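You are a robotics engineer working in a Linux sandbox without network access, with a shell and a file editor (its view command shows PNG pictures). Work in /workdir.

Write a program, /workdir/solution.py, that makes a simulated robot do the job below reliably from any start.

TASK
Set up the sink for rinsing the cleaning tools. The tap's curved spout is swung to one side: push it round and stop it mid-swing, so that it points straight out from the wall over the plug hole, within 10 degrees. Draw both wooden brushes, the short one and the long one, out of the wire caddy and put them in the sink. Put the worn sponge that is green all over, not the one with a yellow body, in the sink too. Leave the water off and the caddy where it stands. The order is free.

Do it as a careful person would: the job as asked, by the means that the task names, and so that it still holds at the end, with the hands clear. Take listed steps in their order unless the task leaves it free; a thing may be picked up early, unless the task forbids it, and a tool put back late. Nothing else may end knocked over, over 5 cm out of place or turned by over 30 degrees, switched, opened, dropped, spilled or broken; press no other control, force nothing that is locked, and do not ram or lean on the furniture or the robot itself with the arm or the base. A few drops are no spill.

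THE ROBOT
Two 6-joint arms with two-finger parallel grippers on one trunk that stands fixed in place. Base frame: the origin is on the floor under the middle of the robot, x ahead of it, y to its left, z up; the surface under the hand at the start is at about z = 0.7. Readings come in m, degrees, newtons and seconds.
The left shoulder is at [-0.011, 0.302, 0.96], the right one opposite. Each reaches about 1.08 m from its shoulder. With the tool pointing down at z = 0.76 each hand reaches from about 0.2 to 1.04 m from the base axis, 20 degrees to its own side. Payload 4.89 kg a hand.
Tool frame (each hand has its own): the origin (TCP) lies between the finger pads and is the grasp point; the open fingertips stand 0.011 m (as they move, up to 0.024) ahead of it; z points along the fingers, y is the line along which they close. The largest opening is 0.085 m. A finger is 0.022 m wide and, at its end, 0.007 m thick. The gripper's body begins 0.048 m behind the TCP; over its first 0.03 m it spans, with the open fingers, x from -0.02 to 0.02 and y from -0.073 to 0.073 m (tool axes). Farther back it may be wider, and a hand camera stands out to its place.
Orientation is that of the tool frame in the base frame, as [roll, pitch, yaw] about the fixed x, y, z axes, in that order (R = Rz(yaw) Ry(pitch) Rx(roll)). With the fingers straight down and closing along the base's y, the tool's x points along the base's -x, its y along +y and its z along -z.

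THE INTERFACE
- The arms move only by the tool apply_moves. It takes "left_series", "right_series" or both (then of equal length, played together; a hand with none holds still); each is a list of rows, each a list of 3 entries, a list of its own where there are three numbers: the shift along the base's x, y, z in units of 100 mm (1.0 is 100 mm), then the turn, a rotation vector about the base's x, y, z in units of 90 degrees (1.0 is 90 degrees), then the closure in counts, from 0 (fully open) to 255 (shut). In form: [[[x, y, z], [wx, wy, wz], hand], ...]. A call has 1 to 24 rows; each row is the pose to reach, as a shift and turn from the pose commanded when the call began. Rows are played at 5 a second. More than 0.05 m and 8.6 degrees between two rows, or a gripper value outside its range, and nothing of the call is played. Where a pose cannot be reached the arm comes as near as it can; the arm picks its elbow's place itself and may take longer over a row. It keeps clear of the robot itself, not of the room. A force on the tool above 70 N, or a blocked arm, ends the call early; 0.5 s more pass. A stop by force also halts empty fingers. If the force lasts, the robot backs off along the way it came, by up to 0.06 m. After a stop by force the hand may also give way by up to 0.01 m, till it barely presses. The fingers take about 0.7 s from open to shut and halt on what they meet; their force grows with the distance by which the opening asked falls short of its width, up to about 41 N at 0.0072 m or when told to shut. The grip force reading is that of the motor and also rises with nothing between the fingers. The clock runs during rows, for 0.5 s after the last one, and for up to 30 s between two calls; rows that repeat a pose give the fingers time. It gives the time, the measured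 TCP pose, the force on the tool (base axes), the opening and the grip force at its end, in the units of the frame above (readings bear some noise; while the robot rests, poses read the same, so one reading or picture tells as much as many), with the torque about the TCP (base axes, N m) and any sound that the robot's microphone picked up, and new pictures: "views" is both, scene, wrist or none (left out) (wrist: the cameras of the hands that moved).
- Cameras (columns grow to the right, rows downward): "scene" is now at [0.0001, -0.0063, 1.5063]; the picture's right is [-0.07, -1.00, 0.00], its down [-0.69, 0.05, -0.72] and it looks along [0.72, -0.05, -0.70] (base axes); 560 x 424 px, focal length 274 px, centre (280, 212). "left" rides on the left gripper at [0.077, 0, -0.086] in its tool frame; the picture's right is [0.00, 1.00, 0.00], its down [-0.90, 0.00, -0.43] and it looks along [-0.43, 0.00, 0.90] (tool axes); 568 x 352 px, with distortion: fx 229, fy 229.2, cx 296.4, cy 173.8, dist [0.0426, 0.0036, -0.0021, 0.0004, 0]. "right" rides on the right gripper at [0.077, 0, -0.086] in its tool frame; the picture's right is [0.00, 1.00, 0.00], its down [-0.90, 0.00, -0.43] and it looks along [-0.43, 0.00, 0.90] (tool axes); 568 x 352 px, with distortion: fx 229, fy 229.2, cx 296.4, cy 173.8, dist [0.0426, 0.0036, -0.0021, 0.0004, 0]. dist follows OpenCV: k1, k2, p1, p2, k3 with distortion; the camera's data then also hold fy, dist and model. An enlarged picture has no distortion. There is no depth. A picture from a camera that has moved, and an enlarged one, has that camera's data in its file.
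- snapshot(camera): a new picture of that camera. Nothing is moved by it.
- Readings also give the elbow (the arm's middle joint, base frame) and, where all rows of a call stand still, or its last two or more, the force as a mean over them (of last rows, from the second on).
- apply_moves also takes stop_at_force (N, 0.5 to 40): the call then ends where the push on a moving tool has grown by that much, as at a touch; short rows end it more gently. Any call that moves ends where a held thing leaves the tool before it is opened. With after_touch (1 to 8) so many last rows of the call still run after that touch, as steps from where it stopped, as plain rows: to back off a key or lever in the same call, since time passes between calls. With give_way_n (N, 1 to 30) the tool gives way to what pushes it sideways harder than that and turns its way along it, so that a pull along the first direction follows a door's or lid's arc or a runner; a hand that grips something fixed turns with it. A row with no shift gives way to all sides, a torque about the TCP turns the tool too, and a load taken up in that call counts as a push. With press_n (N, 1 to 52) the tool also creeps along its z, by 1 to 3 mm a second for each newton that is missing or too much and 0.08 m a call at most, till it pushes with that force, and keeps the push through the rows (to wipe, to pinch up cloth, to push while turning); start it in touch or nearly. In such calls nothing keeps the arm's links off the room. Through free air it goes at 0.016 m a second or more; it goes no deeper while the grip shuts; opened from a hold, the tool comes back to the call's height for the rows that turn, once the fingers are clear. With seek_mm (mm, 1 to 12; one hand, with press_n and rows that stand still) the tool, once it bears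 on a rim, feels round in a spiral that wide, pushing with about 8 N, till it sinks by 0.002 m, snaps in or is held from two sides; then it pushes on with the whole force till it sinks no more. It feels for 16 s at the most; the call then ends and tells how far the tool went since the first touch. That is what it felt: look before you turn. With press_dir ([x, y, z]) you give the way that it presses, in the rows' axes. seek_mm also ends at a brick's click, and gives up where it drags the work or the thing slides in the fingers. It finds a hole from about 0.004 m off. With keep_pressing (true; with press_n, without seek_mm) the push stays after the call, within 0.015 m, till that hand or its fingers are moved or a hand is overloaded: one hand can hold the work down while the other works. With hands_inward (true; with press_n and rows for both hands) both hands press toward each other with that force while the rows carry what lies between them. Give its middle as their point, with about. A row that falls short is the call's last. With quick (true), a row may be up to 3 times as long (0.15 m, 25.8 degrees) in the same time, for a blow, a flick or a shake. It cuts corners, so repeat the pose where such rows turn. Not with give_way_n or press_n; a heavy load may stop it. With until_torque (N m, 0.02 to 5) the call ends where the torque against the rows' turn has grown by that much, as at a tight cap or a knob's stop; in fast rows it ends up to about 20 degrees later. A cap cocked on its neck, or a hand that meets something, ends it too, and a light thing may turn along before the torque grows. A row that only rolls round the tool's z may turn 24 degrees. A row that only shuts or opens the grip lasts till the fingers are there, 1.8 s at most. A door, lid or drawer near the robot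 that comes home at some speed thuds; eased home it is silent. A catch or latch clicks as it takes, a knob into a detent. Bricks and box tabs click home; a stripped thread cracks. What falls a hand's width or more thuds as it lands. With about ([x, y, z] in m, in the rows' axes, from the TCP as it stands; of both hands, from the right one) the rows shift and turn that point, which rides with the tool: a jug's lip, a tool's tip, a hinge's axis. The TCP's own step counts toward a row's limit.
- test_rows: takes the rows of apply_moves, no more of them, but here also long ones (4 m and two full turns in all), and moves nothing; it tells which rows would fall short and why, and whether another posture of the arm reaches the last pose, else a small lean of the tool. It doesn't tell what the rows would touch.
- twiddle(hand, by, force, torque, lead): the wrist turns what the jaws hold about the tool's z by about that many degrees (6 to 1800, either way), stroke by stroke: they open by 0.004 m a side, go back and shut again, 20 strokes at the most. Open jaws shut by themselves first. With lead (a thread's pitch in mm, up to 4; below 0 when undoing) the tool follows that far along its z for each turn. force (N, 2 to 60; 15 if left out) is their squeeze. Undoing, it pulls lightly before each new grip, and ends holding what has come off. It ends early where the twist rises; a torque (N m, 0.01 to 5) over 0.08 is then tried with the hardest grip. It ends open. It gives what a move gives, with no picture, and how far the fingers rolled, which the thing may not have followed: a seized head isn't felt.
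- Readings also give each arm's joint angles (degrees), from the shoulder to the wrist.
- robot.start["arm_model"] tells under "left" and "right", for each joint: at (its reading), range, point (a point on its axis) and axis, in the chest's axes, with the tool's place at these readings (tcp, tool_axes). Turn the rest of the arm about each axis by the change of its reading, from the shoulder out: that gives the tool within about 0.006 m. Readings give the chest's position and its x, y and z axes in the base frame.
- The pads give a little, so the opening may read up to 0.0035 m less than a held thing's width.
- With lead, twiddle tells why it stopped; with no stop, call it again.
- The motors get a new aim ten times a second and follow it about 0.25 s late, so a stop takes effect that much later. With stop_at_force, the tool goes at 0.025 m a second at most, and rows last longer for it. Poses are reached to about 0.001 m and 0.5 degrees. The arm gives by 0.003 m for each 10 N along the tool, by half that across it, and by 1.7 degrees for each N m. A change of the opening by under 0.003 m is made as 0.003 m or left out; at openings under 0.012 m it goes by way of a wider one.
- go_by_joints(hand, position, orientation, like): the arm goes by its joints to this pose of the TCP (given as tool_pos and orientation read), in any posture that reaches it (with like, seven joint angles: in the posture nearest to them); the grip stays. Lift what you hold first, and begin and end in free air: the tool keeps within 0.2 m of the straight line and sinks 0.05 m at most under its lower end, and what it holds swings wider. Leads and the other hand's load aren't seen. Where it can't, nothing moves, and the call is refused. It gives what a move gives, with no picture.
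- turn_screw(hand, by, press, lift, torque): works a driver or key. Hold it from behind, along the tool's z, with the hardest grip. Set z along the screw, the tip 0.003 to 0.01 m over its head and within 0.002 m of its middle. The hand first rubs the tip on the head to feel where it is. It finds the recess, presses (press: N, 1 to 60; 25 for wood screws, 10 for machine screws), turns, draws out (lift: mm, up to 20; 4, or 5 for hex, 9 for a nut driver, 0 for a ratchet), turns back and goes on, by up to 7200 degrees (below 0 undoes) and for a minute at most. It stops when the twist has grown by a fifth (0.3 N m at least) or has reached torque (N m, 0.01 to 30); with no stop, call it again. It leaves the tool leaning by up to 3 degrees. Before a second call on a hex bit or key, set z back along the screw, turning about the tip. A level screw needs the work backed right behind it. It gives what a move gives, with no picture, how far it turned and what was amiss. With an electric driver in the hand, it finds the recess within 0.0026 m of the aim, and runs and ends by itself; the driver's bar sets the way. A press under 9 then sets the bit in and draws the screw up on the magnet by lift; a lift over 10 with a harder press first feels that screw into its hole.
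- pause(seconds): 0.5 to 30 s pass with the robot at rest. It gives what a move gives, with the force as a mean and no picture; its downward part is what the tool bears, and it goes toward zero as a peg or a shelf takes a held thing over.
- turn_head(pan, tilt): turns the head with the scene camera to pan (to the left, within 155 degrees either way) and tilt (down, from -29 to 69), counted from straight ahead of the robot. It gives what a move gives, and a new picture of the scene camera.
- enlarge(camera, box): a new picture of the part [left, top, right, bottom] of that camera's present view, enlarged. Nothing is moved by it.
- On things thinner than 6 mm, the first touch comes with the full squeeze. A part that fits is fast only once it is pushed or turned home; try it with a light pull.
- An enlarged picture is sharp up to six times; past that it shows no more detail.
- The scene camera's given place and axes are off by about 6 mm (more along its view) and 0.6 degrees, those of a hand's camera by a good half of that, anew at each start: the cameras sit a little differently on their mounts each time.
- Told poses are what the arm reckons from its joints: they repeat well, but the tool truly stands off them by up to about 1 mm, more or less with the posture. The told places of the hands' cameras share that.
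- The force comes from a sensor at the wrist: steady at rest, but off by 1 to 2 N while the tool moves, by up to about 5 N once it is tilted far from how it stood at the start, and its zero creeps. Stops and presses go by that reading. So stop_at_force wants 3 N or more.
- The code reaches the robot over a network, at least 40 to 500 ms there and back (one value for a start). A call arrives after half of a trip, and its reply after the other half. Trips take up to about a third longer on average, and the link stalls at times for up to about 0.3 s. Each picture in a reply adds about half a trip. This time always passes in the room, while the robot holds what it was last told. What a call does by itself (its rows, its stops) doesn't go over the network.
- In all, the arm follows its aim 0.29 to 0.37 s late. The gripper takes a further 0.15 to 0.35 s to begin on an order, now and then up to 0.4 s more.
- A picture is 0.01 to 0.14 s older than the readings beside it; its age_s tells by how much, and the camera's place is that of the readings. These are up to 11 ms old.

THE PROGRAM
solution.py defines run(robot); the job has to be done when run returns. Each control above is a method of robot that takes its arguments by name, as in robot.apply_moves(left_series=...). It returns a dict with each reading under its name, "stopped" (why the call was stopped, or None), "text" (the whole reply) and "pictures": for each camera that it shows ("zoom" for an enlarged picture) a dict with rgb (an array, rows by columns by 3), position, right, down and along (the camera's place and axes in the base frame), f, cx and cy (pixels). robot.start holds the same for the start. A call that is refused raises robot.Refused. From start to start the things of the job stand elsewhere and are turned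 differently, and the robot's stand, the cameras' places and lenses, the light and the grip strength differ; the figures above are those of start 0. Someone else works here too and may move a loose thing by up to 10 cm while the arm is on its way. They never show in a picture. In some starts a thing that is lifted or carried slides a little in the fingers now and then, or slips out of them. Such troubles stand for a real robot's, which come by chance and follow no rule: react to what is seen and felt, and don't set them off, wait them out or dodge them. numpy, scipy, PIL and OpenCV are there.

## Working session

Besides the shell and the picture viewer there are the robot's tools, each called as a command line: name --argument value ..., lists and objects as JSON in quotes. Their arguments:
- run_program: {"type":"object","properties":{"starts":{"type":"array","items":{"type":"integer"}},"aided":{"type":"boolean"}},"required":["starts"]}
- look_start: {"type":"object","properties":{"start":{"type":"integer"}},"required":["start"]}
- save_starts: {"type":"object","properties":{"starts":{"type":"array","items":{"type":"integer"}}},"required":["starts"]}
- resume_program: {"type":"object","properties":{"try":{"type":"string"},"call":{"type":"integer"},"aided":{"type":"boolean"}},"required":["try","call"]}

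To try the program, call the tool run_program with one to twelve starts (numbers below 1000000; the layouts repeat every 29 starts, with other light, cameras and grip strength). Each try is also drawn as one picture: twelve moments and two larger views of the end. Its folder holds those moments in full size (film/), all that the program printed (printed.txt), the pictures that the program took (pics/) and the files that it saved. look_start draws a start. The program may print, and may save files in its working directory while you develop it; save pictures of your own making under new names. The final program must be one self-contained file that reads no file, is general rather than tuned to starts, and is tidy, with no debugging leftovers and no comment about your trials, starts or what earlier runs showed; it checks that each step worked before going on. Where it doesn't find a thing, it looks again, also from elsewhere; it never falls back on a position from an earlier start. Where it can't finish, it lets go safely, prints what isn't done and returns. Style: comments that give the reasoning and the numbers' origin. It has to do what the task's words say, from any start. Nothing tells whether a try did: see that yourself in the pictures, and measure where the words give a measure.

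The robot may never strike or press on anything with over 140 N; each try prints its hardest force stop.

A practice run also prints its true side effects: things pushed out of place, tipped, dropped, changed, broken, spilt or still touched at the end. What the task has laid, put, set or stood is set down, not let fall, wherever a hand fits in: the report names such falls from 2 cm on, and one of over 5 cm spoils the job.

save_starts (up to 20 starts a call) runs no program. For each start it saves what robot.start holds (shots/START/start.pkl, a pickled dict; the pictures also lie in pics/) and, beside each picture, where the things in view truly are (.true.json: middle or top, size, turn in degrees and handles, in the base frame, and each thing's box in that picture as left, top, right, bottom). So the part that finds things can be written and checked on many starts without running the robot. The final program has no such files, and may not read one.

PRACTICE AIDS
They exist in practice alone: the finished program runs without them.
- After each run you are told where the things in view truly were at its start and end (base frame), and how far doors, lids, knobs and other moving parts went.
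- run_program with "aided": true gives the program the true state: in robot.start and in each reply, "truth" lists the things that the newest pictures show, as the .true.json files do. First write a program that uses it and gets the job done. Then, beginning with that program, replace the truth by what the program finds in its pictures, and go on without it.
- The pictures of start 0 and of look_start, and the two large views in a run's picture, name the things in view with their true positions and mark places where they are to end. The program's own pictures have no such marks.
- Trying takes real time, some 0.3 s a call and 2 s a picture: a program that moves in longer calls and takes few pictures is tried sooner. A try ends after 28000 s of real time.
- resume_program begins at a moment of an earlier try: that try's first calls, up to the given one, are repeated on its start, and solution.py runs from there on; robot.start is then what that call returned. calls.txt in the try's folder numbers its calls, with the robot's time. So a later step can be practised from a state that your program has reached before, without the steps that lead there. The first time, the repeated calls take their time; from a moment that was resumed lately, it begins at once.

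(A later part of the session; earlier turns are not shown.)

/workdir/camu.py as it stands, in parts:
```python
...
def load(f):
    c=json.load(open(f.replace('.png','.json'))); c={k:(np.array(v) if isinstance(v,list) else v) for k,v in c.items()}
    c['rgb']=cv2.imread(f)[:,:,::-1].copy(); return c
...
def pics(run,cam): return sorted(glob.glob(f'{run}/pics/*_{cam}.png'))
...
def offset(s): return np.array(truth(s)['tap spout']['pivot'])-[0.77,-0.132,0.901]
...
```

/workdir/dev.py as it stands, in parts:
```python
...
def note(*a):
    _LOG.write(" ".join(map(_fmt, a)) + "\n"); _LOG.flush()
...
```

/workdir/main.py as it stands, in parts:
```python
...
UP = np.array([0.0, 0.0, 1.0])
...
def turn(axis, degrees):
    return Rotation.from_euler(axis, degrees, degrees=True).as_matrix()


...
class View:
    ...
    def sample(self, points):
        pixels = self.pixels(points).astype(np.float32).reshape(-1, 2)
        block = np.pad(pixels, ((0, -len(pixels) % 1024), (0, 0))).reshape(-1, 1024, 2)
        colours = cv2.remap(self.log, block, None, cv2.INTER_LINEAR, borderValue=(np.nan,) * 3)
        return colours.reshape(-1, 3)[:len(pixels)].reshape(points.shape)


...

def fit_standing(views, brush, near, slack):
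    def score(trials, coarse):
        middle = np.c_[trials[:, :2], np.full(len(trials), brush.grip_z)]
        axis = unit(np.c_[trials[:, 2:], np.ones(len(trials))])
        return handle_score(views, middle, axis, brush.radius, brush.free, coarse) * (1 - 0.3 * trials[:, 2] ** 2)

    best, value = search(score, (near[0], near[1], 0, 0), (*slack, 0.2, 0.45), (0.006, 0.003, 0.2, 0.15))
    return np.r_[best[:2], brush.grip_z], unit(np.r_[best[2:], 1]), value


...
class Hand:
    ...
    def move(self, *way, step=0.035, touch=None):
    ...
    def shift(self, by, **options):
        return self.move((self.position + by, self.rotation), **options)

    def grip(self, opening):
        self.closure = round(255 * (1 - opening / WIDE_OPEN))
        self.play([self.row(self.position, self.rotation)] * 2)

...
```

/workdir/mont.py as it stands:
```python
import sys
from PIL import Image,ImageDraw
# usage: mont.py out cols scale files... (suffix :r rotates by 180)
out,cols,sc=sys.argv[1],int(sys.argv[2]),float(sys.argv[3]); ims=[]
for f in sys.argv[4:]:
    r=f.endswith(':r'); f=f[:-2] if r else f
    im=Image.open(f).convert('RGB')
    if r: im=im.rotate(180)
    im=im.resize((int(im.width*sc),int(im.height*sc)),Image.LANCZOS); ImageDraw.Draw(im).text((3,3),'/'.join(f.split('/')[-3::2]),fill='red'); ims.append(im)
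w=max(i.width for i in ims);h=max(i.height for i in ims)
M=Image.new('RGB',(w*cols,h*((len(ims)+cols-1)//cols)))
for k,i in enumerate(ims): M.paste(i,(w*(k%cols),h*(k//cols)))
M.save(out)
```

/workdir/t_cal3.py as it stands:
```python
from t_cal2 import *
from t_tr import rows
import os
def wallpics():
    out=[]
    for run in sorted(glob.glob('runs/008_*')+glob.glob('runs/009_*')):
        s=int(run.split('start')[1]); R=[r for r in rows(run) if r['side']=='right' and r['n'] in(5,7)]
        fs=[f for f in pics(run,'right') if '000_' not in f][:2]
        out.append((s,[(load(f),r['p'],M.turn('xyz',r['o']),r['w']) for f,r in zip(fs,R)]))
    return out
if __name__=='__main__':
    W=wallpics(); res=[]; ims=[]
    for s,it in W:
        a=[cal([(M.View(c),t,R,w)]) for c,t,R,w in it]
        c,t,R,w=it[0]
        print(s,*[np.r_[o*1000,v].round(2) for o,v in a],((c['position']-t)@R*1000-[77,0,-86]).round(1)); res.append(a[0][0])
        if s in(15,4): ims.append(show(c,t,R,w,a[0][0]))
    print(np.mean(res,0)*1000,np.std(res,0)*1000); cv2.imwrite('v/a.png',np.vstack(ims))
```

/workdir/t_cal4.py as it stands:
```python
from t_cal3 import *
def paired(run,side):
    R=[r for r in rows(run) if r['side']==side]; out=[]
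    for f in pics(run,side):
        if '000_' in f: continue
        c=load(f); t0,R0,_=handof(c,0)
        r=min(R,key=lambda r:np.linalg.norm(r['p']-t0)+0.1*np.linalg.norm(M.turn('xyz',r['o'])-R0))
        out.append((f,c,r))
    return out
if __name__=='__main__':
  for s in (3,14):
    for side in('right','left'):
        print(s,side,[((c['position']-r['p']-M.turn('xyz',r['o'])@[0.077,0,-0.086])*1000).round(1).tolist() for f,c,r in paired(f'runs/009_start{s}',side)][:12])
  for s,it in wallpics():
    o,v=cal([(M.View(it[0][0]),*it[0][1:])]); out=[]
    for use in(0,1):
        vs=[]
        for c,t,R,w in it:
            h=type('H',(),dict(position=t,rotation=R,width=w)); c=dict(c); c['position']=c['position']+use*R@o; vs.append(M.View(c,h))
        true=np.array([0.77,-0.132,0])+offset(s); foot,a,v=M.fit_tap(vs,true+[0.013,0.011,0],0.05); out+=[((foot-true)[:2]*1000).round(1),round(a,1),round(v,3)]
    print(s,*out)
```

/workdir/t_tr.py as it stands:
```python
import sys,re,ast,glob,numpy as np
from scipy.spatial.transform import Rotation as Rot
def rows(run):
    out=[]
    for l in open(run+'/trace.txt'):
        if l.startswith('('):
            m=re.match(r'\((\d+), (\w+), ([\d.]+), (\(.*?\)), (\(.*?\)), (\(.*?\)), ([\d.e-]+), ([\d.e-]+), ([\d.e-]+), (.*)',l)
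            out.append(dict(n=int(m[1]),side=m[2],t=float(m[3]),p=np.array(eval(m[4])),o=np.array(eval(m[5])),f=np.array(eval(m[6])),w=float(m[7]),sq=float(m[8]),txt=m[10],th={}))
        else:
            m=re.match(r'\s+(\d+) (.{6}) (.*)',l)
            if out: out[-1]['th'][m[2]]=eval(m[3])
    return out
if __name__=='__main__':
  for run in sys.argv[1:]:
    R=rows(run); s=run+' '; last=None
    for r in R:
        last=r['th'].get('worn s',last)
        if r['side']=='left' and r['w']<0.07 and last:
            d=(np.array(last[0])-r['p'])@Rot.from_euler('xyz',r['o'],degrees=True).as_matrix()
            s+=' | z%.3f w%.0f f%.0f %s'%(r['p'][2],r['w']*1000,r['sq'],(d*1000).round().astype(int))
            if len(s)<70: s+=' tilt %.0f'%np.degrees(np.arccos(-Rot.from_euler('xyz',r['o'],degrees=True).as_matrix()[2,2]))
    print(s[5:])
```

```bash
cd /workdir && cat > t_c2.py <<'E'
from t_cal4 import *
for run in sorted(glob.glob('runs/008_*')+glob.glob('runs/009_*')):
    s=int(run.split('start')[1]); off=offset(s)
    f=[f for f in pics(run,'right') if '000_' not in f][0]; v=M.View(load(f)); wall=np.median(v.log[230:340,230:340].reshape(-1,3),0)
    wall=np.median(v.log[150:300,430:560].reshape(-1,3),0)
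    ch=lambda l:np.array([l[0]-l[1],l[1]-l[2]])
    out=[run[5:],'wall',ch(wall).round(2),wall[1].round(2)]
    z=pics(run,'zoom'); L=[l for l in open(run+'/log.txt') if l.startswith('standing')]
    tap=[l for l in open(run+'/log.txt') if l.startswith('tap')][0]; tap=np.array(eval(tap[4:tap.index(']')+1]))
    for k,l in enumerate(L[:2]):
        if s==11 and k: break
        m=np.array(eval(l[l.index('['):l.index(']')+1]))+tap
        vv=M.View(load(z[2*k])); pts=m+np.array([(0,y,zz) for y in(-.003,0,.003) for zz in(-.005,0,.005)])
        c=np.median(vv.sample(pts),0); out+=['|',(ch(c)-ch(wall)).round(2),(c[1]-wall[1]).round(2),l.split()[-1]]
        if k==0:
            c=np.median(vv.sample(np.array([[0.88,-0.25,1.05]])+off+pts-m),0); out+=['board',(ch(c)-ch(wall)).round(2)]
    print(*out)
E
python3 t_c2.py; grep -h "^lying\|^in sink\|^check\|^pitch" runs/009_*/log.txt | awk '{print $1,$NF}' | tr -d ')' | sort | awk '{a[$1]=a[$1]" "$2} END{for(k in a)print k,a[k]}'
```

```text
008_start3 wall [0.02 0.09] 4.77 | [0.1  0.12] 0.19 0.6286 board [0.45 0.28]
008_start4 wall [0.04 0.17] 4.63 | [0.1 0.1] 0.46 0.6607 board [0.54 0.31] | [0.14 0.17] -0.12 0.7123
008_start6 wall [0.07 0.17] 4.69 | [0.1  0.11] 0.45 0.6735 board [0.51 0.32] | [0.14 0.17] 0.14 0.7395
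008_start7 wall [0.05 0.17] 4.64 | [0.11 0.12] 0.51 0.6616 board [0.53 0.36] | [0.16 0.19] 0.09 0.7285
009_start10 wall [0.03 0.12] 4.59 | [0.11 0.1 ] 0.25 0.5772 board [0.52 0.37] | [0.18 0.22] -0.05 0.609
009_start11 wall [0.06 0.06] 4.7 | [0.1 0.1] 0.22 0.3895 board [0.52 0.31]
009_start13 wall [0.05 0.13] 4.73 | [0.12 0.1 ] 0.21 0.5678 board [0.53 0.32] | [0.14 0.17] -0.17 0.5768
009_start14 wall [0.04 0.13] 4.72 | [0.08 0.08] 0.3 0.5448 board [0.49 0.28] | [0.17 0.2 ] -0.13 0.6196
009_start15 wall [0.03 0.14] 4.62
009_start16 wall [0.04 0.15] 4.7
009_start17 wall [0.05 0.14] 4.6 | [0.09 0.08] 0.4 0.4913 board [0.56 0.42] | [0.15 0.18] 0.02 0.5349
009_start18 wall [0.02 0.14] 4.69 | [0.1 0.1] 0.28 0.6103 board [0.52 0.26] | [0.14 0.17] 0.01 0.5976
009_start20 wall [0.01 0.05] 4.61 | [0.11 0.13] 0.25 0.4906 board [0.51 0.26] | [0.18 0.23] 0.13 0.6363
009_start3 wall [0.02 0.09] 4.78 | [0.1  0.12] 0.17 0.573 board [0.5  0.28] | [0.17 0.21] 0.06 0.6469
009_start8 wall [0.03 0.08] 4.75 | [0.11 0.1 ] 0.09 0.5263 board [0.49 0.24] | [0.17 0.19] 0.08 0.641
009_start9 wall [0.05 0.14] 4.82 | [0.1  0.13] 0.2 0.5448 board [0.5  0.33] | [0.16 0.19] -0.07 0.6276
pitch  -12.52 -12.82 -13.63 -13.84 -13.88 -15.29 -15.55 -16.49 -16.81 -17.78 -18.47 -19.64 -20.72 -21.02 -23.12 -23.13 -24.82 -5.647
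check  0.5494 0.5709 0.5838 0.5924 0.5947 0.5986 0.5991 0.6047 0.6112 0.6178 0.6302 0.6348 0.6543 0.6562 0.6793 0.683 0.7114 0.7163
in  0.1426 0.1427 0.1502 0.1551 0.1555 0.1563 0.1584 0.1655 0.1773
lying  0.08411 0.0925 0.1028 0.1047 0.1072 0.1085 0.1115 0.1233 0.1234 0.1263 0.1418 0.1422 0.1463 0.1571 0.1663 0.1764 0.1798 0.206
```

```bash
cd /workdir && cat > exp.py <<'E'

def run(robot):
    hand = Hand(robot, "left"); hand.closure = 0
    def where(tag):
        r = robot.snapshot(camera="left")
        c = [t["centre"] for t in r["truth"] if "worn" in t["name"]]
        print(tag, hand.position.round(3), round(hand.width, 3), c)
    home, R = hand.position.copy(), hand.rotation.copy()
    where("start")
    def test(tag):
        where(tag); hand.move((hand.position + 0.04 * UP, hand.rotation)); where("  up"); hand.move((home, R))
    hand.shift(-0.03 * R[:, 1]); hand.shift(0.03 * R[:, 1]); test("sideways")
    hand.move((home + 0.025 * R[:, 0], R)); hand.move((home - 0.025 * R[:, 0], R)); test("lengthways")
    hand.move((home - 0.025 * UP, R), touch=8); test("down")
    hand.grip(0.055); hand.grip(0.085); test("regrip")
    hand.move((home, turn("z", 25) @ R), (home, turn("z", -25) @ R), (home, R)); test("twist")
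E
sed '/^def run(robot)/,$d' main.py | cat - exp.py > solution.py
```

```text
(no output)
```

resume_program --try "009_start13" --call 76 --aided true

```text
start 13: the program ran to its end; ended at 154 s after 29 calls; force stops 0; side effects: none; picture: runs/010_start13/film.png
truly, at the start (base frame, m): tap spout middle [0.708, -0.207, 1.193], turned to 50.0 degrees (shut 0.0, open 55.0); wooden dish brush middle [0.81, -0.31, 1.03], turned 146.0 degrees; sink bowl top [0.513, -0.135, 0.7], turned -90.0 degrees; coconut fibre pot brush middle [0.762, -0.315, 1.004], turned 130.0 degrees; worn stained sponge middle [0.329, 0.318, 0.916]; soap pump middle [0.791, -0.424, 1.051], slid to -0.0 (shut 0.0, open 0.011); tap lever middle [0.782, -0.22, 1.033], turned to 0.0 degrees (shut 0.0, open 18.0); pump collar middle [0.798, -0.424, 0.985], turned -91.0 degrees; tap heat hub middle [0.77, -0.195, 0.997], turned to -0.0 degrees (shut 0.0, open 70.0); clip jaw middle [0.723, -0.384, 0.924], turned to -0.0 degrees (shut -20.0, open 24.0)
truly, at the end (base frame, m): tap spout middle [0.673, -0.131, 1.193], turned to -0.6 degrees (shut 0.0, open 55.0); wooden dish brush middle [0.464, -0.256, 0.721], turned 179.0 degrees; sink bowl top [0.513, -0.135, 0.7], turned -90.0 degrees; coconut fibre pot brush middle [0.483, -0.348, 0.732], turned 49.0 degrees; worn stained sponge middle [0.47, 0.024, 0.716]; left sink cupboard door middle [0.209, 0.094, 0.438], turned to 0.0 degrees (shut 0.0, open 108.0); soap pump middle [0.791, -0.422, 1.051], slid to -0.0 (shut 0.0, open 0.011); tap lever middle [0.782, -0.22, 1.033], turned to 0.0 degrees (shut 0.0, open 18.0); pump collar middle [0.798, -0.423, 0.985], turned -91.0 degrees; tap heat hub middle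 [0.77, -0.195, 0.997], turned to -0.0 degrees (shut 0.0, open 70.0); clip jaw middle [0.722, -0.383, 0.924], turned to -0.0 degrees (shut -20.0, open 24.0)
truly, parts that move: tap spout turns from 0 (shut) to 55 (open) degrees: 50 at the start, -0.6 to 50 on the way, -0.6 at the end; soap pump slides from 0 (shut) to 11 (open) mm: -0 at the start, -0 to -0 on the way, -0 at the end; tap lever turns from 0 (shut) to 18 (open) degrees: 0 at the start, 0 to 0 on the way, 0 at the end; tap heat hub turns from 0 (shut) to 70 (open) degrees: -0 at the start, -0 to -0 on the way, -0 at the end; clip jaw turns from -20 (shut) to 24 (open) degrees: -0 at the start, -0 to -0 on the way, -0 at the end; right sink cupboard door turns from 0 (shut) to 108 (open) degrees: 0 at the start, 0 to 0 on the way, 0 at the end; dishwasher program dial turns from 0 (shut) to 240 (open) degrees: 0 at the start, 0 to 0 on the way, 0 at the end; left sink cupboard door turns from 0 (shut) to 108 (open) degrees: 0 at the start, 0 to 0 on the way, 0 at the end
start [0.472 0.029 0.744] 0.085 [[0.472, 0.017, 0.72]]
sideways [0.472 0.03  0.744] 0.085 [[0.473, 0.017, 0.72]]
  up [0.472 0.03  0.784] 0.085 [[0.473, 0.017, 0.759]]
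lengthways [0.495 0.037 0.745] 0.085 [[0.495, 0.026, 0.721]]
  up [0.496 0.037 0.785] 0.085 [[0.496, 0.026, 0.761]]
down [0.471 0.029 0.72 ] 0.085 [[0.471, 0.018, 0.716]]
  up [0.472 0.029 0.76 ] 0.085 [[0.471, 0.018, 0.716]]
regrip [0.471 0.029 0.744] 0.085 [[0.47, 0.024, 0.716]]
  up [0.471 0.029 0.784] 0.085 [[0.47, 0.024, 0.716]]
twist [0.472 0.029 0.744] 0.085 [[0.47, 0.024, 0.716]]
  up [0.472 0.029 0.784] 0.085 [[0.47, 0.024, 0.716]]
```

```bash
cd /workdir && python3 - <<'E'
from t_tr import rows
import glob,numpy as np
for run in sorted(glob.glob('runs/009_*')):
    seen=[r['th']['worn s'][0] for r in rows(run) if 'worn s' in r['th'] and not (r['side']=='left' and r['n']>60 and r['w']<0.07)]
    print(run[5:],seen[:2],end='; ')
E
ls runs/009_start17/pics/*right.png | tail -9 | tr '\n' ' '; python3 mont.py v/a.png 3 1 $(ls runs/009_start17/pics/*right.png | tail -9 | sed -n '1p;2p;3p;7p;8p;9p' | sed 's/$/:r/')
```

```text
009_start10 [[0.361, 0.332, 0.916], [0.469, 0.023, 0.716]]; 009_start11 [[0.587, 0.4, 0.916]]; 009_start13 [[0.329, 0.318, 0.916], [0.472, 0.017, 0.72]]; 009_start14 [[0.297, 0.357, 0.916], [0.484, 0.023, 0.716]]; 009_start15 [[0.467, 0.403, 0.916]]; 009_start16 [[0.62, 0.328, 0.916]]; 009_start17 [[0.419, 0.367, 0.916], [0.476, 0.076, 0.716]]; 009_start18 [[0.481, 0.338, 0.916], [0.46, 0.026, 0.716]]; 009_start20 [[0.294, 0.324, 0.916], [0.451, 0.021, 0.716]]; 009_start3 [[0.401, 0.345, 0.916], [0.488, 0.029, 0.716]]; 009_start8 [[0.572, 0.31, 0.916], [0.478, 0.027, 0.716]]; 009_start9 [[0.581, 0.384, 0.916], [0.481, 0.076, 0.716]]; runs/009_start17/pics/040_right.png runs/009_start17/pics/044_right.png runs/009_start17/pics/049_right.png runs/009_start17/pics/054_right.png runs/009_start17/pics/058_right.png runs/009_start17/pics/063_right.png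 runs/009_start17/pics/068_right.png runs/009_start17/pics/072_right.png runs/009_start17/pics/077_right.png 
```

View /workdir/v/a.png

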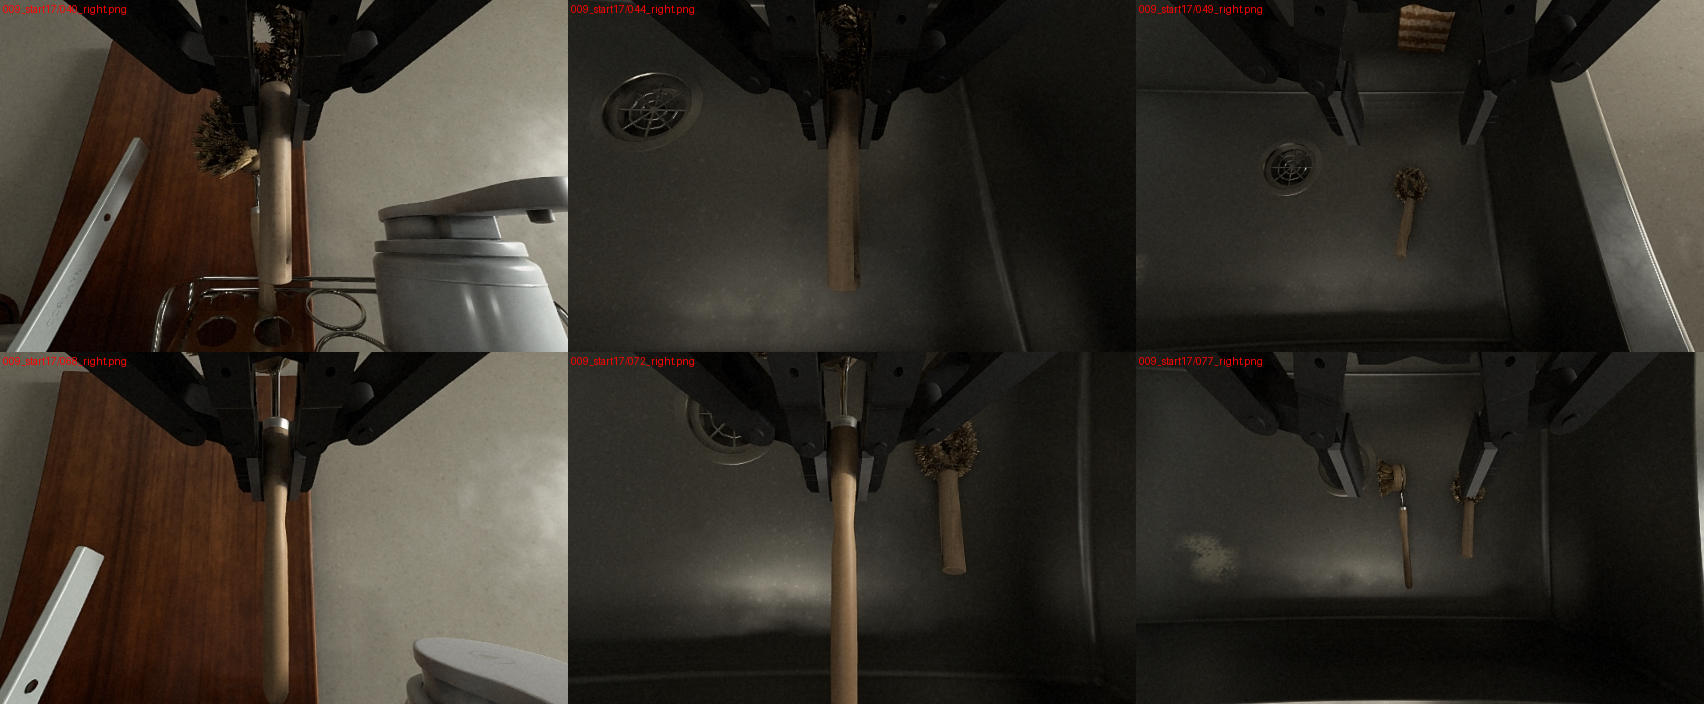

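```bash
cd /workdir && cp main.py main_v2.py && cat > main.py <<'E'
"""Set up the sink for rinsing: centre the spout, lay both brushes and the green sponge in the bowl.

The head camera finds the sink and the sponge roughly. Whatever is touched is first measured from
close by with a hand camera, by fitting its outline to the pictures. The right hand deals with the
spout and the brushes, the left one with the sponge. Lengths are in metres and angles in degrees, in
the base frame. The sizes of the furniture and the things come from triangulation in hand-camera
pictures, those of the gripper from the robot's description.
"""
from collections import namedtuple

import cv2
import numpy as np
from scipy.spatial.transform import Rotation

UP = np.array([0.0, 0.0, 1.0])
FINGERS_DOWN = np.diag([-1.0, 1.0, -1.0])
WIDE_OPEN = 0.085
ATTEMPTS = 4

COUNTER_Z, BOWL_Z = 0.90, 0.70
# Edges of the bowl's opening and of the steel rim, from the bowl's middle: (ahead), (to the left).
BOWL = ((-0.22, 0.22), (-0.365, 0.365))
RIM = ((-0.245, 0.305), (-0.40, 0.40))
SPOUT_REACH, SPOUT_HEAD_RADIUS, SPOUT_HEAD_Z = 0.192, 0.015, 1.12
SPONGE = (0.092, 0.061, 0.03)

# radius: of the handle; grip_z, free: middle and length of its bare stretch above the caddy's
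# perforated plate; plate_z: height of the plate there; sunk: how far the handle reaches below it;
# tip_over: lean that takes its head away from the brush behind; lane: its place across the bowl.
Brush = namedtuple("Brush", "name radius grip_z free plate_z sunk tip_over lane")
SHORT = Brush("short brush", 0.008, 1.004, 0.03, 0.978, 0.06, 8, -0.22)
LONG = Brush("long brush", 0.0065, 1.035, 0.04, 0.995, 0.08, 0, -0.12)


class Trouble(Exception):
    """A step did not go as planned."""


def turn(axes, degrees):
    return Rotation.from_euler(axes, degrees, degrees=True).as_matrix()


def unit(v):
    return v / np.maximum(np.linalg.norm(v, axis=-1, keepdims=True), 1e-9)


def ramp(value, low, high):
    """0 at low, 1 at high and beyond."""
    return np.clip((value - low) / (high - low), 0, 1)


def plane(xs, ys, z):
    x, y = np.meshgrid(xs, ys, indexing="ij")
    return np.stack([x, y, np.full_like(x, z)], -1)


def heading(degrees):
    a = np.radians(degrees)
    return np.stack([np.cos(a), np.sin(a), np.zeros_like(a)], -1)


def tip_length(opening):
    """How far the fingertips stand ahead of the TCP: 0.011 open, 0.024 shut, on an arc between."""
    return 0.024 - 0.013 * (opening / WIDE_OPEN) ** 2


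def fingertips(opening):
    """Outer corners of the fingertips (0.022 wide, 0.007 thick) in the tool frame."""
    return plane([-0.011, 0.011], [-opening / 2 - 0.007, opening / 2 + 0.007], tip_length(opening)).reshape(-1, 3)


# ---------------------------------------------------------------- seeing

class View:
    """A picture that is read at points of the room.

    Colours are logarithms, so that their differences do not depend on the exposure. What lies outside
    the picture or behind the fingers reads as NaN.
    """

    def __init__(self, picture, hand=None):
        self.eye = np.array(picture["position"], float)
        self.axes = np.array([picture[k] for k in ("right", "down", "along")], float)
        self.f = np.array([picture["f"], picture.get("fy", picture["f"])])
        self.centre = np.array([picture["cx"], picture["cy"]])
        self.dist = np.array(picture.get("dist", np.zeros(5)), float)
        # The blur and the 6 grey levels keep the grain of dark parts from reading as colour.
        self.log = np.log(cv2.GaussianBlur(np.asarray(picture["rgb"], np.float32), (0, 0), 0.8) + 6)
        if hand is not None:
            self.eye = hand.position + hand.rotation @ hand.lens
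            self.log -= hand.cast
            self.blank_fingers(hand)

    def blank_fingers(self, hand):
        inner, tip = hand.width / 2, tip_length(hand.width) + 0.001
        root = tip - 0.041
        pad = 0.012, ((inner - 0.001, tip), (inner + 0.009, tip), (inner - 0.001, root), (inner + 0.022, root))
        link = 0.02, ((inner + 0.002, root), (inner + 0.022, root), (inner + 0.035, -0.06), (0.02, -0.07))
        for half, outline in (pad, link):
            for side in (-1, 1):
                corners = np.array([(x, side * y, z) for x in (-half, half) for y, z in outline])
                hull = cv2.convexHull(self.pixels(hand.position + corners @ hand.rotation.T).astype(np.int32))
                cv2.fillConvexPoly(self.log, hull, (np.nan,) * 3)

    def pixels(self, points):
        q = (points - self.eye) @ self.axes.T
        depth = np.maximum(q[..., 2], 1e-3)
        x, y = q[..., 0] / depth, q[..., 1] / depth
        k1, k2, p1, p2, k3 = self.dist
        r = x * x + y * y
        gain = 1 + r * (k1 + r * (k2 + r * k3))
        bent = (x * gain + 2 * p1 * x * y + p2 * (r + 2 * x * x), y * gain + p1 * (r + 2 * y * y) + 2 * p2 * x * y)
        return np.clip(np.stack(bent, -1) * self.f + self.centre, -1e4, 1e4)

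    def sample(self, points):
        pixels = self.pixels(points).astype(np.float32).reshape(-1, 2)
        # remap wants a two-dimensional map with fewer than 32768 rows and columns.
        block = np.pad(pixels, ((0, -len(pixels) % 1024), (0, 0))).reshape(-1, 1024, 2)
        colours = cv2.remap(self.log, block, None, cv2.INTER_LINEAR, borderValue=(np.nan,) * 3)
        return colours.reshape(-1, 3)[:len(pixels)].reshape(points.shape)

    def across(self, line, tangent):
        """The direction in which the picture shows the width of a rod that runs along the line."""
        return unit(np.cross(tangent, line - self.eye))


def contrast(a, b, cap):
    """Colour difference, capped so that a single strong edge cannot outweigh a whole outline."""
    return np.nan_to_num(np.minimum(np.linalg.norm(a - b, axis=-1), cap))


def redness(log):
    """Against the wall: chrome about 0, the brush handles 0.08 to 0.18, the chopping board 0.5."""
    return log[..., 0] - log[..., 1]


def greenness(log):
    """Green above both red and blue; the 0.05 allows for the sponge's bluish shadows."""
    return np.minimum(log[..., 1] - log[..., 0], log[..., 1] - log[..., 2] + 0.05)


def search(score, middle, spans, steps):
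    """Maximise score(trials, coarse) within the spans about the middle; gives the best and its score.

    A coarse grid can rank two peaks wrongly, so its four best are each refined before one is chosen.
    """
    def scan(middle, reach, steps, coarse):
        grid = np.stack(np.meshgrid(*[np.arange(-n, n + 1) for n in reach], indexing="ij"), -1)
        trials = middle + grid.reshape(-1, len(middle)) * steps
        return trials, np.concatenate([score(trials[i:i + 2000], coarse) for i in range(0, len(trials), 2000)])

    steps = np.array(steps, float)
    reach = np.ceil(np.array(spans) / steps - 1e-6).astype(int)
    grid, rough = scan(np.array(middle, float), reach, steps, True)
    peaks = []
    for _ in range(4):
        best = grid[rough.argmax()]
        rough[(np.abs(grid - best) < 2.5 * steps).all(1)] = -np.inf
        for level in (2, 4, 8):
            trials, values = scan(best, np.where(reach > 0, 3, 0), steps / level, False)
            best = trials[values.argmax()]
        peaks.append((best, float(values.max())))
    return max(peaks, key=lambda peak: peak[1])


def fit_lens(view, hand):
    """Where the hand camera truly sits in the tool frame, from the dark pads' outline on a plain ground."""
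    points, tangents = [], []
    for side in (-1, 1):
        y, tip = side * hand.width / 2, tip_length(hand.width)
        corners = np.array([(-0.011, y, tip - 0.035), (-0.011, y, tip), (0.011, y, tip),
                            (0.011, y + side * 0.007, tip), (0.011, y + side * 0.007, tip - 0.005)])
        for a, b in zip(corners, corners[1:]):
            points += list(np.linspace(a, b, 8)[1:-1])
            tangents += [side * unit(b - a)] * 6

    def score(trials, coarse):
        line = hand.position + (np.array(points) - trials[:, None]) @ hand.rotation.T
        out = view.across(line, np.array(tangents) @ hand.rotation.T) * (0.0016 if coarse else 0.0005)
        return np.nan_to_num(np.clip((view.sample(line + out) - view.sample(line - out)).mean(-1), -0.2, 0.6)).mean(1)

    offset, value = search(score, (0, 0, 0), (0.014, 0.012, 0.018), (0.002,) * 3)
    return (view.eye - hand.position) @ hand.rotation + offset, value


def fit_sink(view):
    """Middle, yaw and score of the sink: its eight straight edges in the picture laid on the counter."""
    cell = 0.004
    flat = plane(np.arange(0.0, 1.2, cell), np.arange(-1.0, 1.0, cell), COUNTER_Z)
    best = (None, None, 0)
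    for yaw in np.arange(-15, 15.1, 0.5):
        grid = flat @ turn("z", yaw).T
        top = view.sample(grid).mean(-1)
        score = 0
        for axis in (0, 1):
            step = np.nan_to_num(np.clip(np.roll(top, 1, axis) - np.roll(top, -1, axis), -0.3, 0.3))
            for box in (BOWL, RIM):
                low, high = box[1 - axis]
                size = [1, 1]
                size[axis] = round((high - low) / cell)
                line = np.abs(cv2.blur(step, tuple(size)))
                # Widened, since the head camera's place is only known to about 0.006.
                line = cv2.GaussianBlur(cv2.dilate(line, np.ones((3, 3))), (0, 0), 1)
                for side in box[axis]:
                    shift = (-round(side / cell), -round((low + high) / 2 / cell))
                    score = score + np.roll(line, shift, (axis, 1 - axis)) / 8
        i = np.unravel_index(score.argmax(), score.shape)
        if score[i] > best[2]:
            best = (grid[i] * (1, 1, 0), yaw, score[i])
    return best


def fit_tap(views, near, slack):
    """Foot, swing and score of the tap: a cone, a column, a half-circle arch and a hanging head."""
    column = [(0, z, 0, 1, np.interp(z, (0, 0.175), (0.0286, 0.012))) for z in np.linspace(0.015, 0.25, 11)]
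    bend = SPOUT_REACH / 2
    arch = [(bend * (1 - np.cos(a)), 0.254 + bend * np.sin(a), np.sin(a), np.cos(a), 0.012)
            for a in np.radians(np.linspace(10, 170, 12))]
    head = [(SPOUT_REACH, z, 0, 1, SPOUT_HEAD_RADIUS) for z in np.linspace(0.2, 0.255, 10)]
    out, high, slope_out, slope_high, radius = np.array(column + arch + head).T[..., None]

    def score(trials, coarse):
        foot = np.c_[trials[:, :2], np.full(len(trials), COUNTER_Z)][:, None]
        way = -heading(trials[:, 2])[:, None]
        line, tangent = foot + out * way + high * UP, slope_out * way + slope_high * UP
        gap = 0.004 if coarse else 0.002
        total = 0
        for view in views:
            # The chopping board behind has sharp edges too, but it is red where the tap is grey.
            chrome = np.nan_to_num(ramp(redness(view.sample(line)), 0.35, 0.2))
            across = view.across(line, tangent)
            for side in (across, -across):
                inner, outer = view.sample(line + side * (radius - gap)), view.sample(line + side * (radius + gap))
                total = total + (chrome * contrast(inner, outer, 0.5)).mean(1)
        return total / (2 * len(views))

    best, value = search(score, (near[0], near[1], 0), (slack, slack, 75), (0.008, 0.005, 2.5))
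    return np.r_[best[:2], 0], best[2], value


def fit_standing(views, brush, near, slack):
    """Grip point, axis and score of an upright handle: pale wood with darker things on either side."""
    def score(trials, coarse):
        middle = np.c_[trials[:, :2], np.full(len(trials), brush.grip_z)][:, None]
        axis = unit(np.c_[trials[:, 2:], np.ones(len(trials))])[:, None]
        line = middle + np.linspace(-brush.free / 2, brush.free / 2, 9)[:, None] * axis
        # The narrow gap fixes the edges, and with them the depth; the wide one allows for the taper.
        gaps = np.array([0.0035] if coarse else [0.0007, 0.002])[:, None, None, None]
        total = 1
        for view in views:
            across = view.across(line, axis)
            for side in (across, -across):
                inner = view.sample(line + side * (brush.radius - gaps))
                outer = view.sample(line + side * (brush.radius + gaps))
                wood = ramp(redness(inner), 0.01, 0.06) * ramp(redness(inner), 0.45, 0.3)
                brighter = np.clip(inner[..., 1] - outer[..., 1], 0, 0.8)
                total = total * np.nan_to_num(wood * brighter).mean((0, 2))
        # A product, since every edge must be there. Lean along the view is hardly seen: prefer little.
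        return total ** (0.5 / len(views)) * (1 - 0.5 * trials[:, 2] ** 2)

    best, value = search(score, (near[0], near[1], 0, 0), (*slack, 0.2, 0.45), (0.006, 0.003, 0.2, 0.15))
    return np.r_[best[:2], brush.grip_z], unit(np.r_[best[2:], 1]), value


def fit_lying(view, near, slack, allowed):
    """Middle, yaw and score of a lying handle: a stripe that is warmer in colour than both its sides."""
    def score(trials, coarse):
        middle = np.c_[trials[:, :2], np.full(len(trials), near[2])]
        line = middle[:, None] + np.linspace(-0.04, 0.04, 7)[:, None] * heading(trials[:, 2])[:, None]
        aside = 0.014 * heading(trials[:, 2] + 90)[:, None]
        left, wood, right = (c[..., 0] - c[..., 2] for c in map(view.sample, (line + aside, line, line - aside)))
        return np.nan_to_num(np.clip(wood - np.maximum(left, right), -0.1, 0.25)).mean(1) * allowed(middle)

    best, value = search(score, (near[0], near[1], 0), (*slack, 85), (0.007, 0.007, 10))
    return np.r_[best[:2], near[2]], best[2], value


def green_patches(view, grid):
    """The greenest sponge-sized patches of a grid of 0.005 cells, except those with a yellow body beside."""
    top = view.sample(grid)
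    seen = ~np.isnan(top[..., 0])
    if not seen.any():
        return []
    top = np.nan_to_num(top - np.median(top[seen], 0))
    green = cv2.blur(np.clip(greenness(top), -0.1, 0.25), (15, 15))
    # Yellow foam reads over 0.35 here, the stains of the green sponge about 0.2.
    yellow = cv2.blur(np.minimum(top[..., 0], top[..., 1]) - top[..., 2], (3, 3))
    green[cv2.dilate(yellow, np.ones((29, 29))) > 0.35] = 0
    patches = []
    while green.max() > 0.035 and len(patches) < 6:
        i = np.unravel_index(green.argmax(), green.shape)
        patches.append(grid[i])
        green[np.linalg.norm(grid - grid[i], axis=-1) < 0.12] = 0
    return patches


def fit_sponge(view, near, floor, slack):
    """Middle, yaw and score of a green block of the sponge's size that lies at the height floor."""
    length, width, height = SPONGE
    # Only the straight parts of the sides: the corners are rounded.
    xs, ys = np.linspace(-0.38, 0.38, 6) * length, np.linspace(-0.34, 0.34, 4) * width
    rim = np.array([(s * length / 2, y, s, 0) for s in (-1, 1) for y in ys]
                   + [(x, s * width / 2, 0, s) for s in (-1, 1) for x in xs])
    face = plane(xs, ys, 0).reshape(-1, 3)
    reach = np.arange(-0.15, 0.15, 0.01)
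    around = greenness(view.sample(plane(near[0] + reach, near[1] + reach, floor)))
    if np.isnan(around).all():
        return near, 0, 0
    grey = np.nanmedian(around)

    def score(trials, coarse):
        along, across = heading(trials[:, 2])[:, None], heading(trials[:, 2] + 90)[:, None]
        middle = np.c_[trials[:, :2], np.full(len(trials), floor + height)][:, None]
        top = middle + face[:, :1] * along + face[:, 1:2] * across
        edge = middle + rim[:, :1] * along + rim[:, 1:2] * across
        normal = rim[:, 2:3] * along + rim[:, 3:] * across
        # Where a side faces the camera, the outline is its lower edge.
        edge[..., 2] -= 0.9 * height * (((view.eye - edge) * normal).sum(-1) > 0)
        gap = 0.004 if coarse else 0.002
        inner, outer = view.sample(edge - gap * normal), view.sample(edge + gap * normal)
        step = np.nan_to_num(np.clip(greenness(inner) - greenness(outer), -0.1, 0.15))
        fill = np.nan_to_num(np.clip(greenness(view.sample(top)) - grey, -0.1, 0.15))
        return 0.5 * step.mean(1) + 0.7 * fill.mean(1) + 0.5 * contrast(inner, outer, 0.25).mean(1)

    best, value = search(score, (near[0], near[1], 0), (slack, slack, 85), (0.004, 0.004, 7.5))
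    return np.r_[best[:2], floor + height / 2], (best[2] + 90) % 180 - 90, value


# ---------------------------------------------------------------- moving

class Hand:
    """One arm with its gripper and camera. A pose is (position, rotation matrix) of the TCP."""

    def __init__(self, robot, side):
        self.robot, self.side = robot, side
        self.sign = 1 if side == "left" else -1
        self.closure = 0
        # The camera's described place and a neutral colour cast, until both have been measured.
        self.lens, self.cast = np.array([0.077, 0, -0.086]), np.zeros(3, np.float32)
        self.read(robot.start)

    def read(self, reply):
        self.position = np.array(reply[self.side + "_tool_pos"], float)
        self.rotation = turn("xyz", reply[self.side + "_orientation"])
        self.width = reply[self.side + "_grip_width"]
        self.squeeze = reply[self.side + "_gripper_force"]

    def holds(self):
        """Empty fingers either shut fully or, if told to stop short, rest with no force."""
        return self.closure > 0 and self.width > 0.006 and self.squeeze > 2

    def shoulder_angle(self, position, rotation):
        """First joint's angle for a pose, by the arm model: the wrist lies 0.242 behind the TCP and
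        0.134 beside the arm's plane, which turns about an upright axis at (0.06, +-0.42).
        Below about -23 degrees the shoulder's housing swings into the counter's edge."""
        wrist = position - 0.242 * rotation[:, 2]
        ahead, inward = wrist[0] - 0.06, 0.42 - self.sign * wrist[1]
        return np.degrees(np.arctan2(inward, ahead) - np.arcsin(min(1, 0.134 / np.hypot(ahead, inward))))

    def row(self, position, rotation):
        swing = Rotation.from_matrix(rotation @ self.rotation.T).as_rotvec(degrees=True)
        return [((position - self.position) * 10).tolist(), (swing / 90).tolist(), self.closure]

    def play(self, rows, **options):
        reply = self.robot.apply_moves(**{self.side + "_series": rows}, **options)
        self.read(reply)
        return reply["stopped"]

    def move(self, *way, step=0.035, touch=None):
        """Go through the poses in straight lines. With touch (N), tell whether such a push ended it."""
        poses, (here, facing) = [], (self.position, self.rotation)
        for position, rotation in way:
            swing = Rotation.from_matrix(rotation @ facing.T).as_rotvec(degrees=True)
            # A row may be 0.05 and 8.6 degrees at most.
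            count = int(max(np.linalg.norm(position - here) / step, np.linalg.norm(swing) / 7)) + 1
            poses += [(here + (position - here) * t, Rotation.from_rotvec(swing * t, degrees=True).as_matrix() @ facing)
                      for t in np.arange(1, count + 1) / count]
            here, facing = position, rotation
        if min(self.shoulder_angle(*pose) for pose in poses) < -21:
            raise Trouble(f"the {self.side} shoulder would meet the counter")
        options = {"stop_at_force": touch} if touch else {}
        for first in range(0, len(poses), 24):
            stopped = self.play([self.row(*pose) for pose in poses[first:first + 24]], **options)
            if stopped and touch and "as much as was asked" in stopped:
                return True
            if stopped:
                raise Trouble(stopped)
        if np.linalg.norm(self.position - here) > 0.008:
            raise Trouble(f"the {self.side} hand fell short of its pose")
        return False

    def shift(self, by, **options):
        return self.move((self.position + by, self.rotation), **options)

    def grip(self, opening, rise=0.0):
        """Drive the fingers to the opening, while the hand rises by so much."""
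        self.closure = round(255 * (1 - opening / WIDE_OPEN))
        self.play([self.row(self.position + rise * UP, self.rotation)] * 4)

    def picture(self):
        return self.robot.snapshot(camera=self.side)["pictures"][self.side]

    def look(self, at=None):
        """The hand camera's view; with at, the part round that point, enlarged twice."""
        view = View(self.picture(), self)
        if at is None:
            return view
        half = np.array(view.log.shape[1::-1]) // 4
        middle = np.clip(view.pixels(at), half, half * 3).astype(int)
        box = [*(middle - half).tolist(), *(middle + half).tolist()]
        return View(self.robot.enlarge(camera=self.side, box=box)["pictures"]["zoom"], self)

    def calibrate(self):
        """Measure the camera's seat and colour cast with the bare wall, above the tap, behind the fingers.

        The described seat can be 0.01 off, more than the room left beside a brush's handle.
        """
        self.grip(WIDE_OPEN)
        for aside, pitch in ((0.32, 65), (0.25, 80)):
            self.move((np.array([0.5, self.sign * aside, 1.33]), turn("y", -pitch) @ FINGERS_DOWN))
            view = View(self.picture())
            wall = np.median(view.log.reshape(-1, 3), 0)
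            self.cast = wall - wall.mean()
            lens, value = fit_lens(view, self)
            note("lens", self.side, lens * 1000, value, self.cast)
            # A whole outline scores about 0.5, one of which a finger is missing half of that.
            if value > 0.3:
                self.lens = lens
                return

    def park(self):
        """High above the counter and to the side, out of the head camera's sight of it."""
        self.move((np.array([0.45, self.sign * 0.32, 1.27]), FINGERS_DOWN))


# ---------------------------------------------------------------- the job

class Job:
    def __init__(self, robot):
        self.robot = robot
        self.left, self.right = Hand(robot, "left"), Hand(robot, "right")
        self.sink = self.yaw = self.tap = None
        self.laid = []

    def at(self, ahead, left, z):
        """A point given from the bowl's middle, along and across the way to the wall."""
        return self.sink + turn("z", self.yaw) @ (ahead, left, z)

    def facing(self, pitch, yaw=0):
        """Fingers tilted by pitch from straight down towards the wall."""
        return turn("z", self.yaw + yaw) @ turn("y", -pitch) @ FINGERS_DOWN

    def over_bowl(self, points, margin=0.0):
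        local = (points - self.sink) @ turn("z", self.yaw)
        return (np.abs(local[..., :2]) < np.array(BOWL)[:, 1] - margin).all(-1)

    def head_views(self):
        for pan, tilt in ((0, 45), (25, 48), (-25, 48)):
            yield View(self.robot.turn_head(pan=pan, tilt=tilt)["pictures"]["scene"])

    def bowl_views(self, hand):
        """Views of the bowl's floor from the hand's own side of the spout. The camera looks 25 degrees
        ahead of the fingers, so these lean back a little."""
        for ahead, aside, pitch in ((-0.04, 0.17, -10), (-0.08, 0.24, 0), (0.0, 0.15, -20)):
            hand.move((self.at(ahead, hand.sign * aside, 1.0), self.facing(pitch)))
            yield hand.look()

    def get_ready(self):
        for hand in (self.left, self.right):
            hand.calibrate()
            hand.park()
        for view in self.head_views():
            middle, yaw, value = fit_sink(view)
            note("sink", middle, yaw, value)
            if value > 0.125:
                self.sink, self.yaw = middle, yaw
                return
        raise Trouble("the sink is not in sight")

    # ------------------------------------------------------------ the spout

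    def measure_spout(self):
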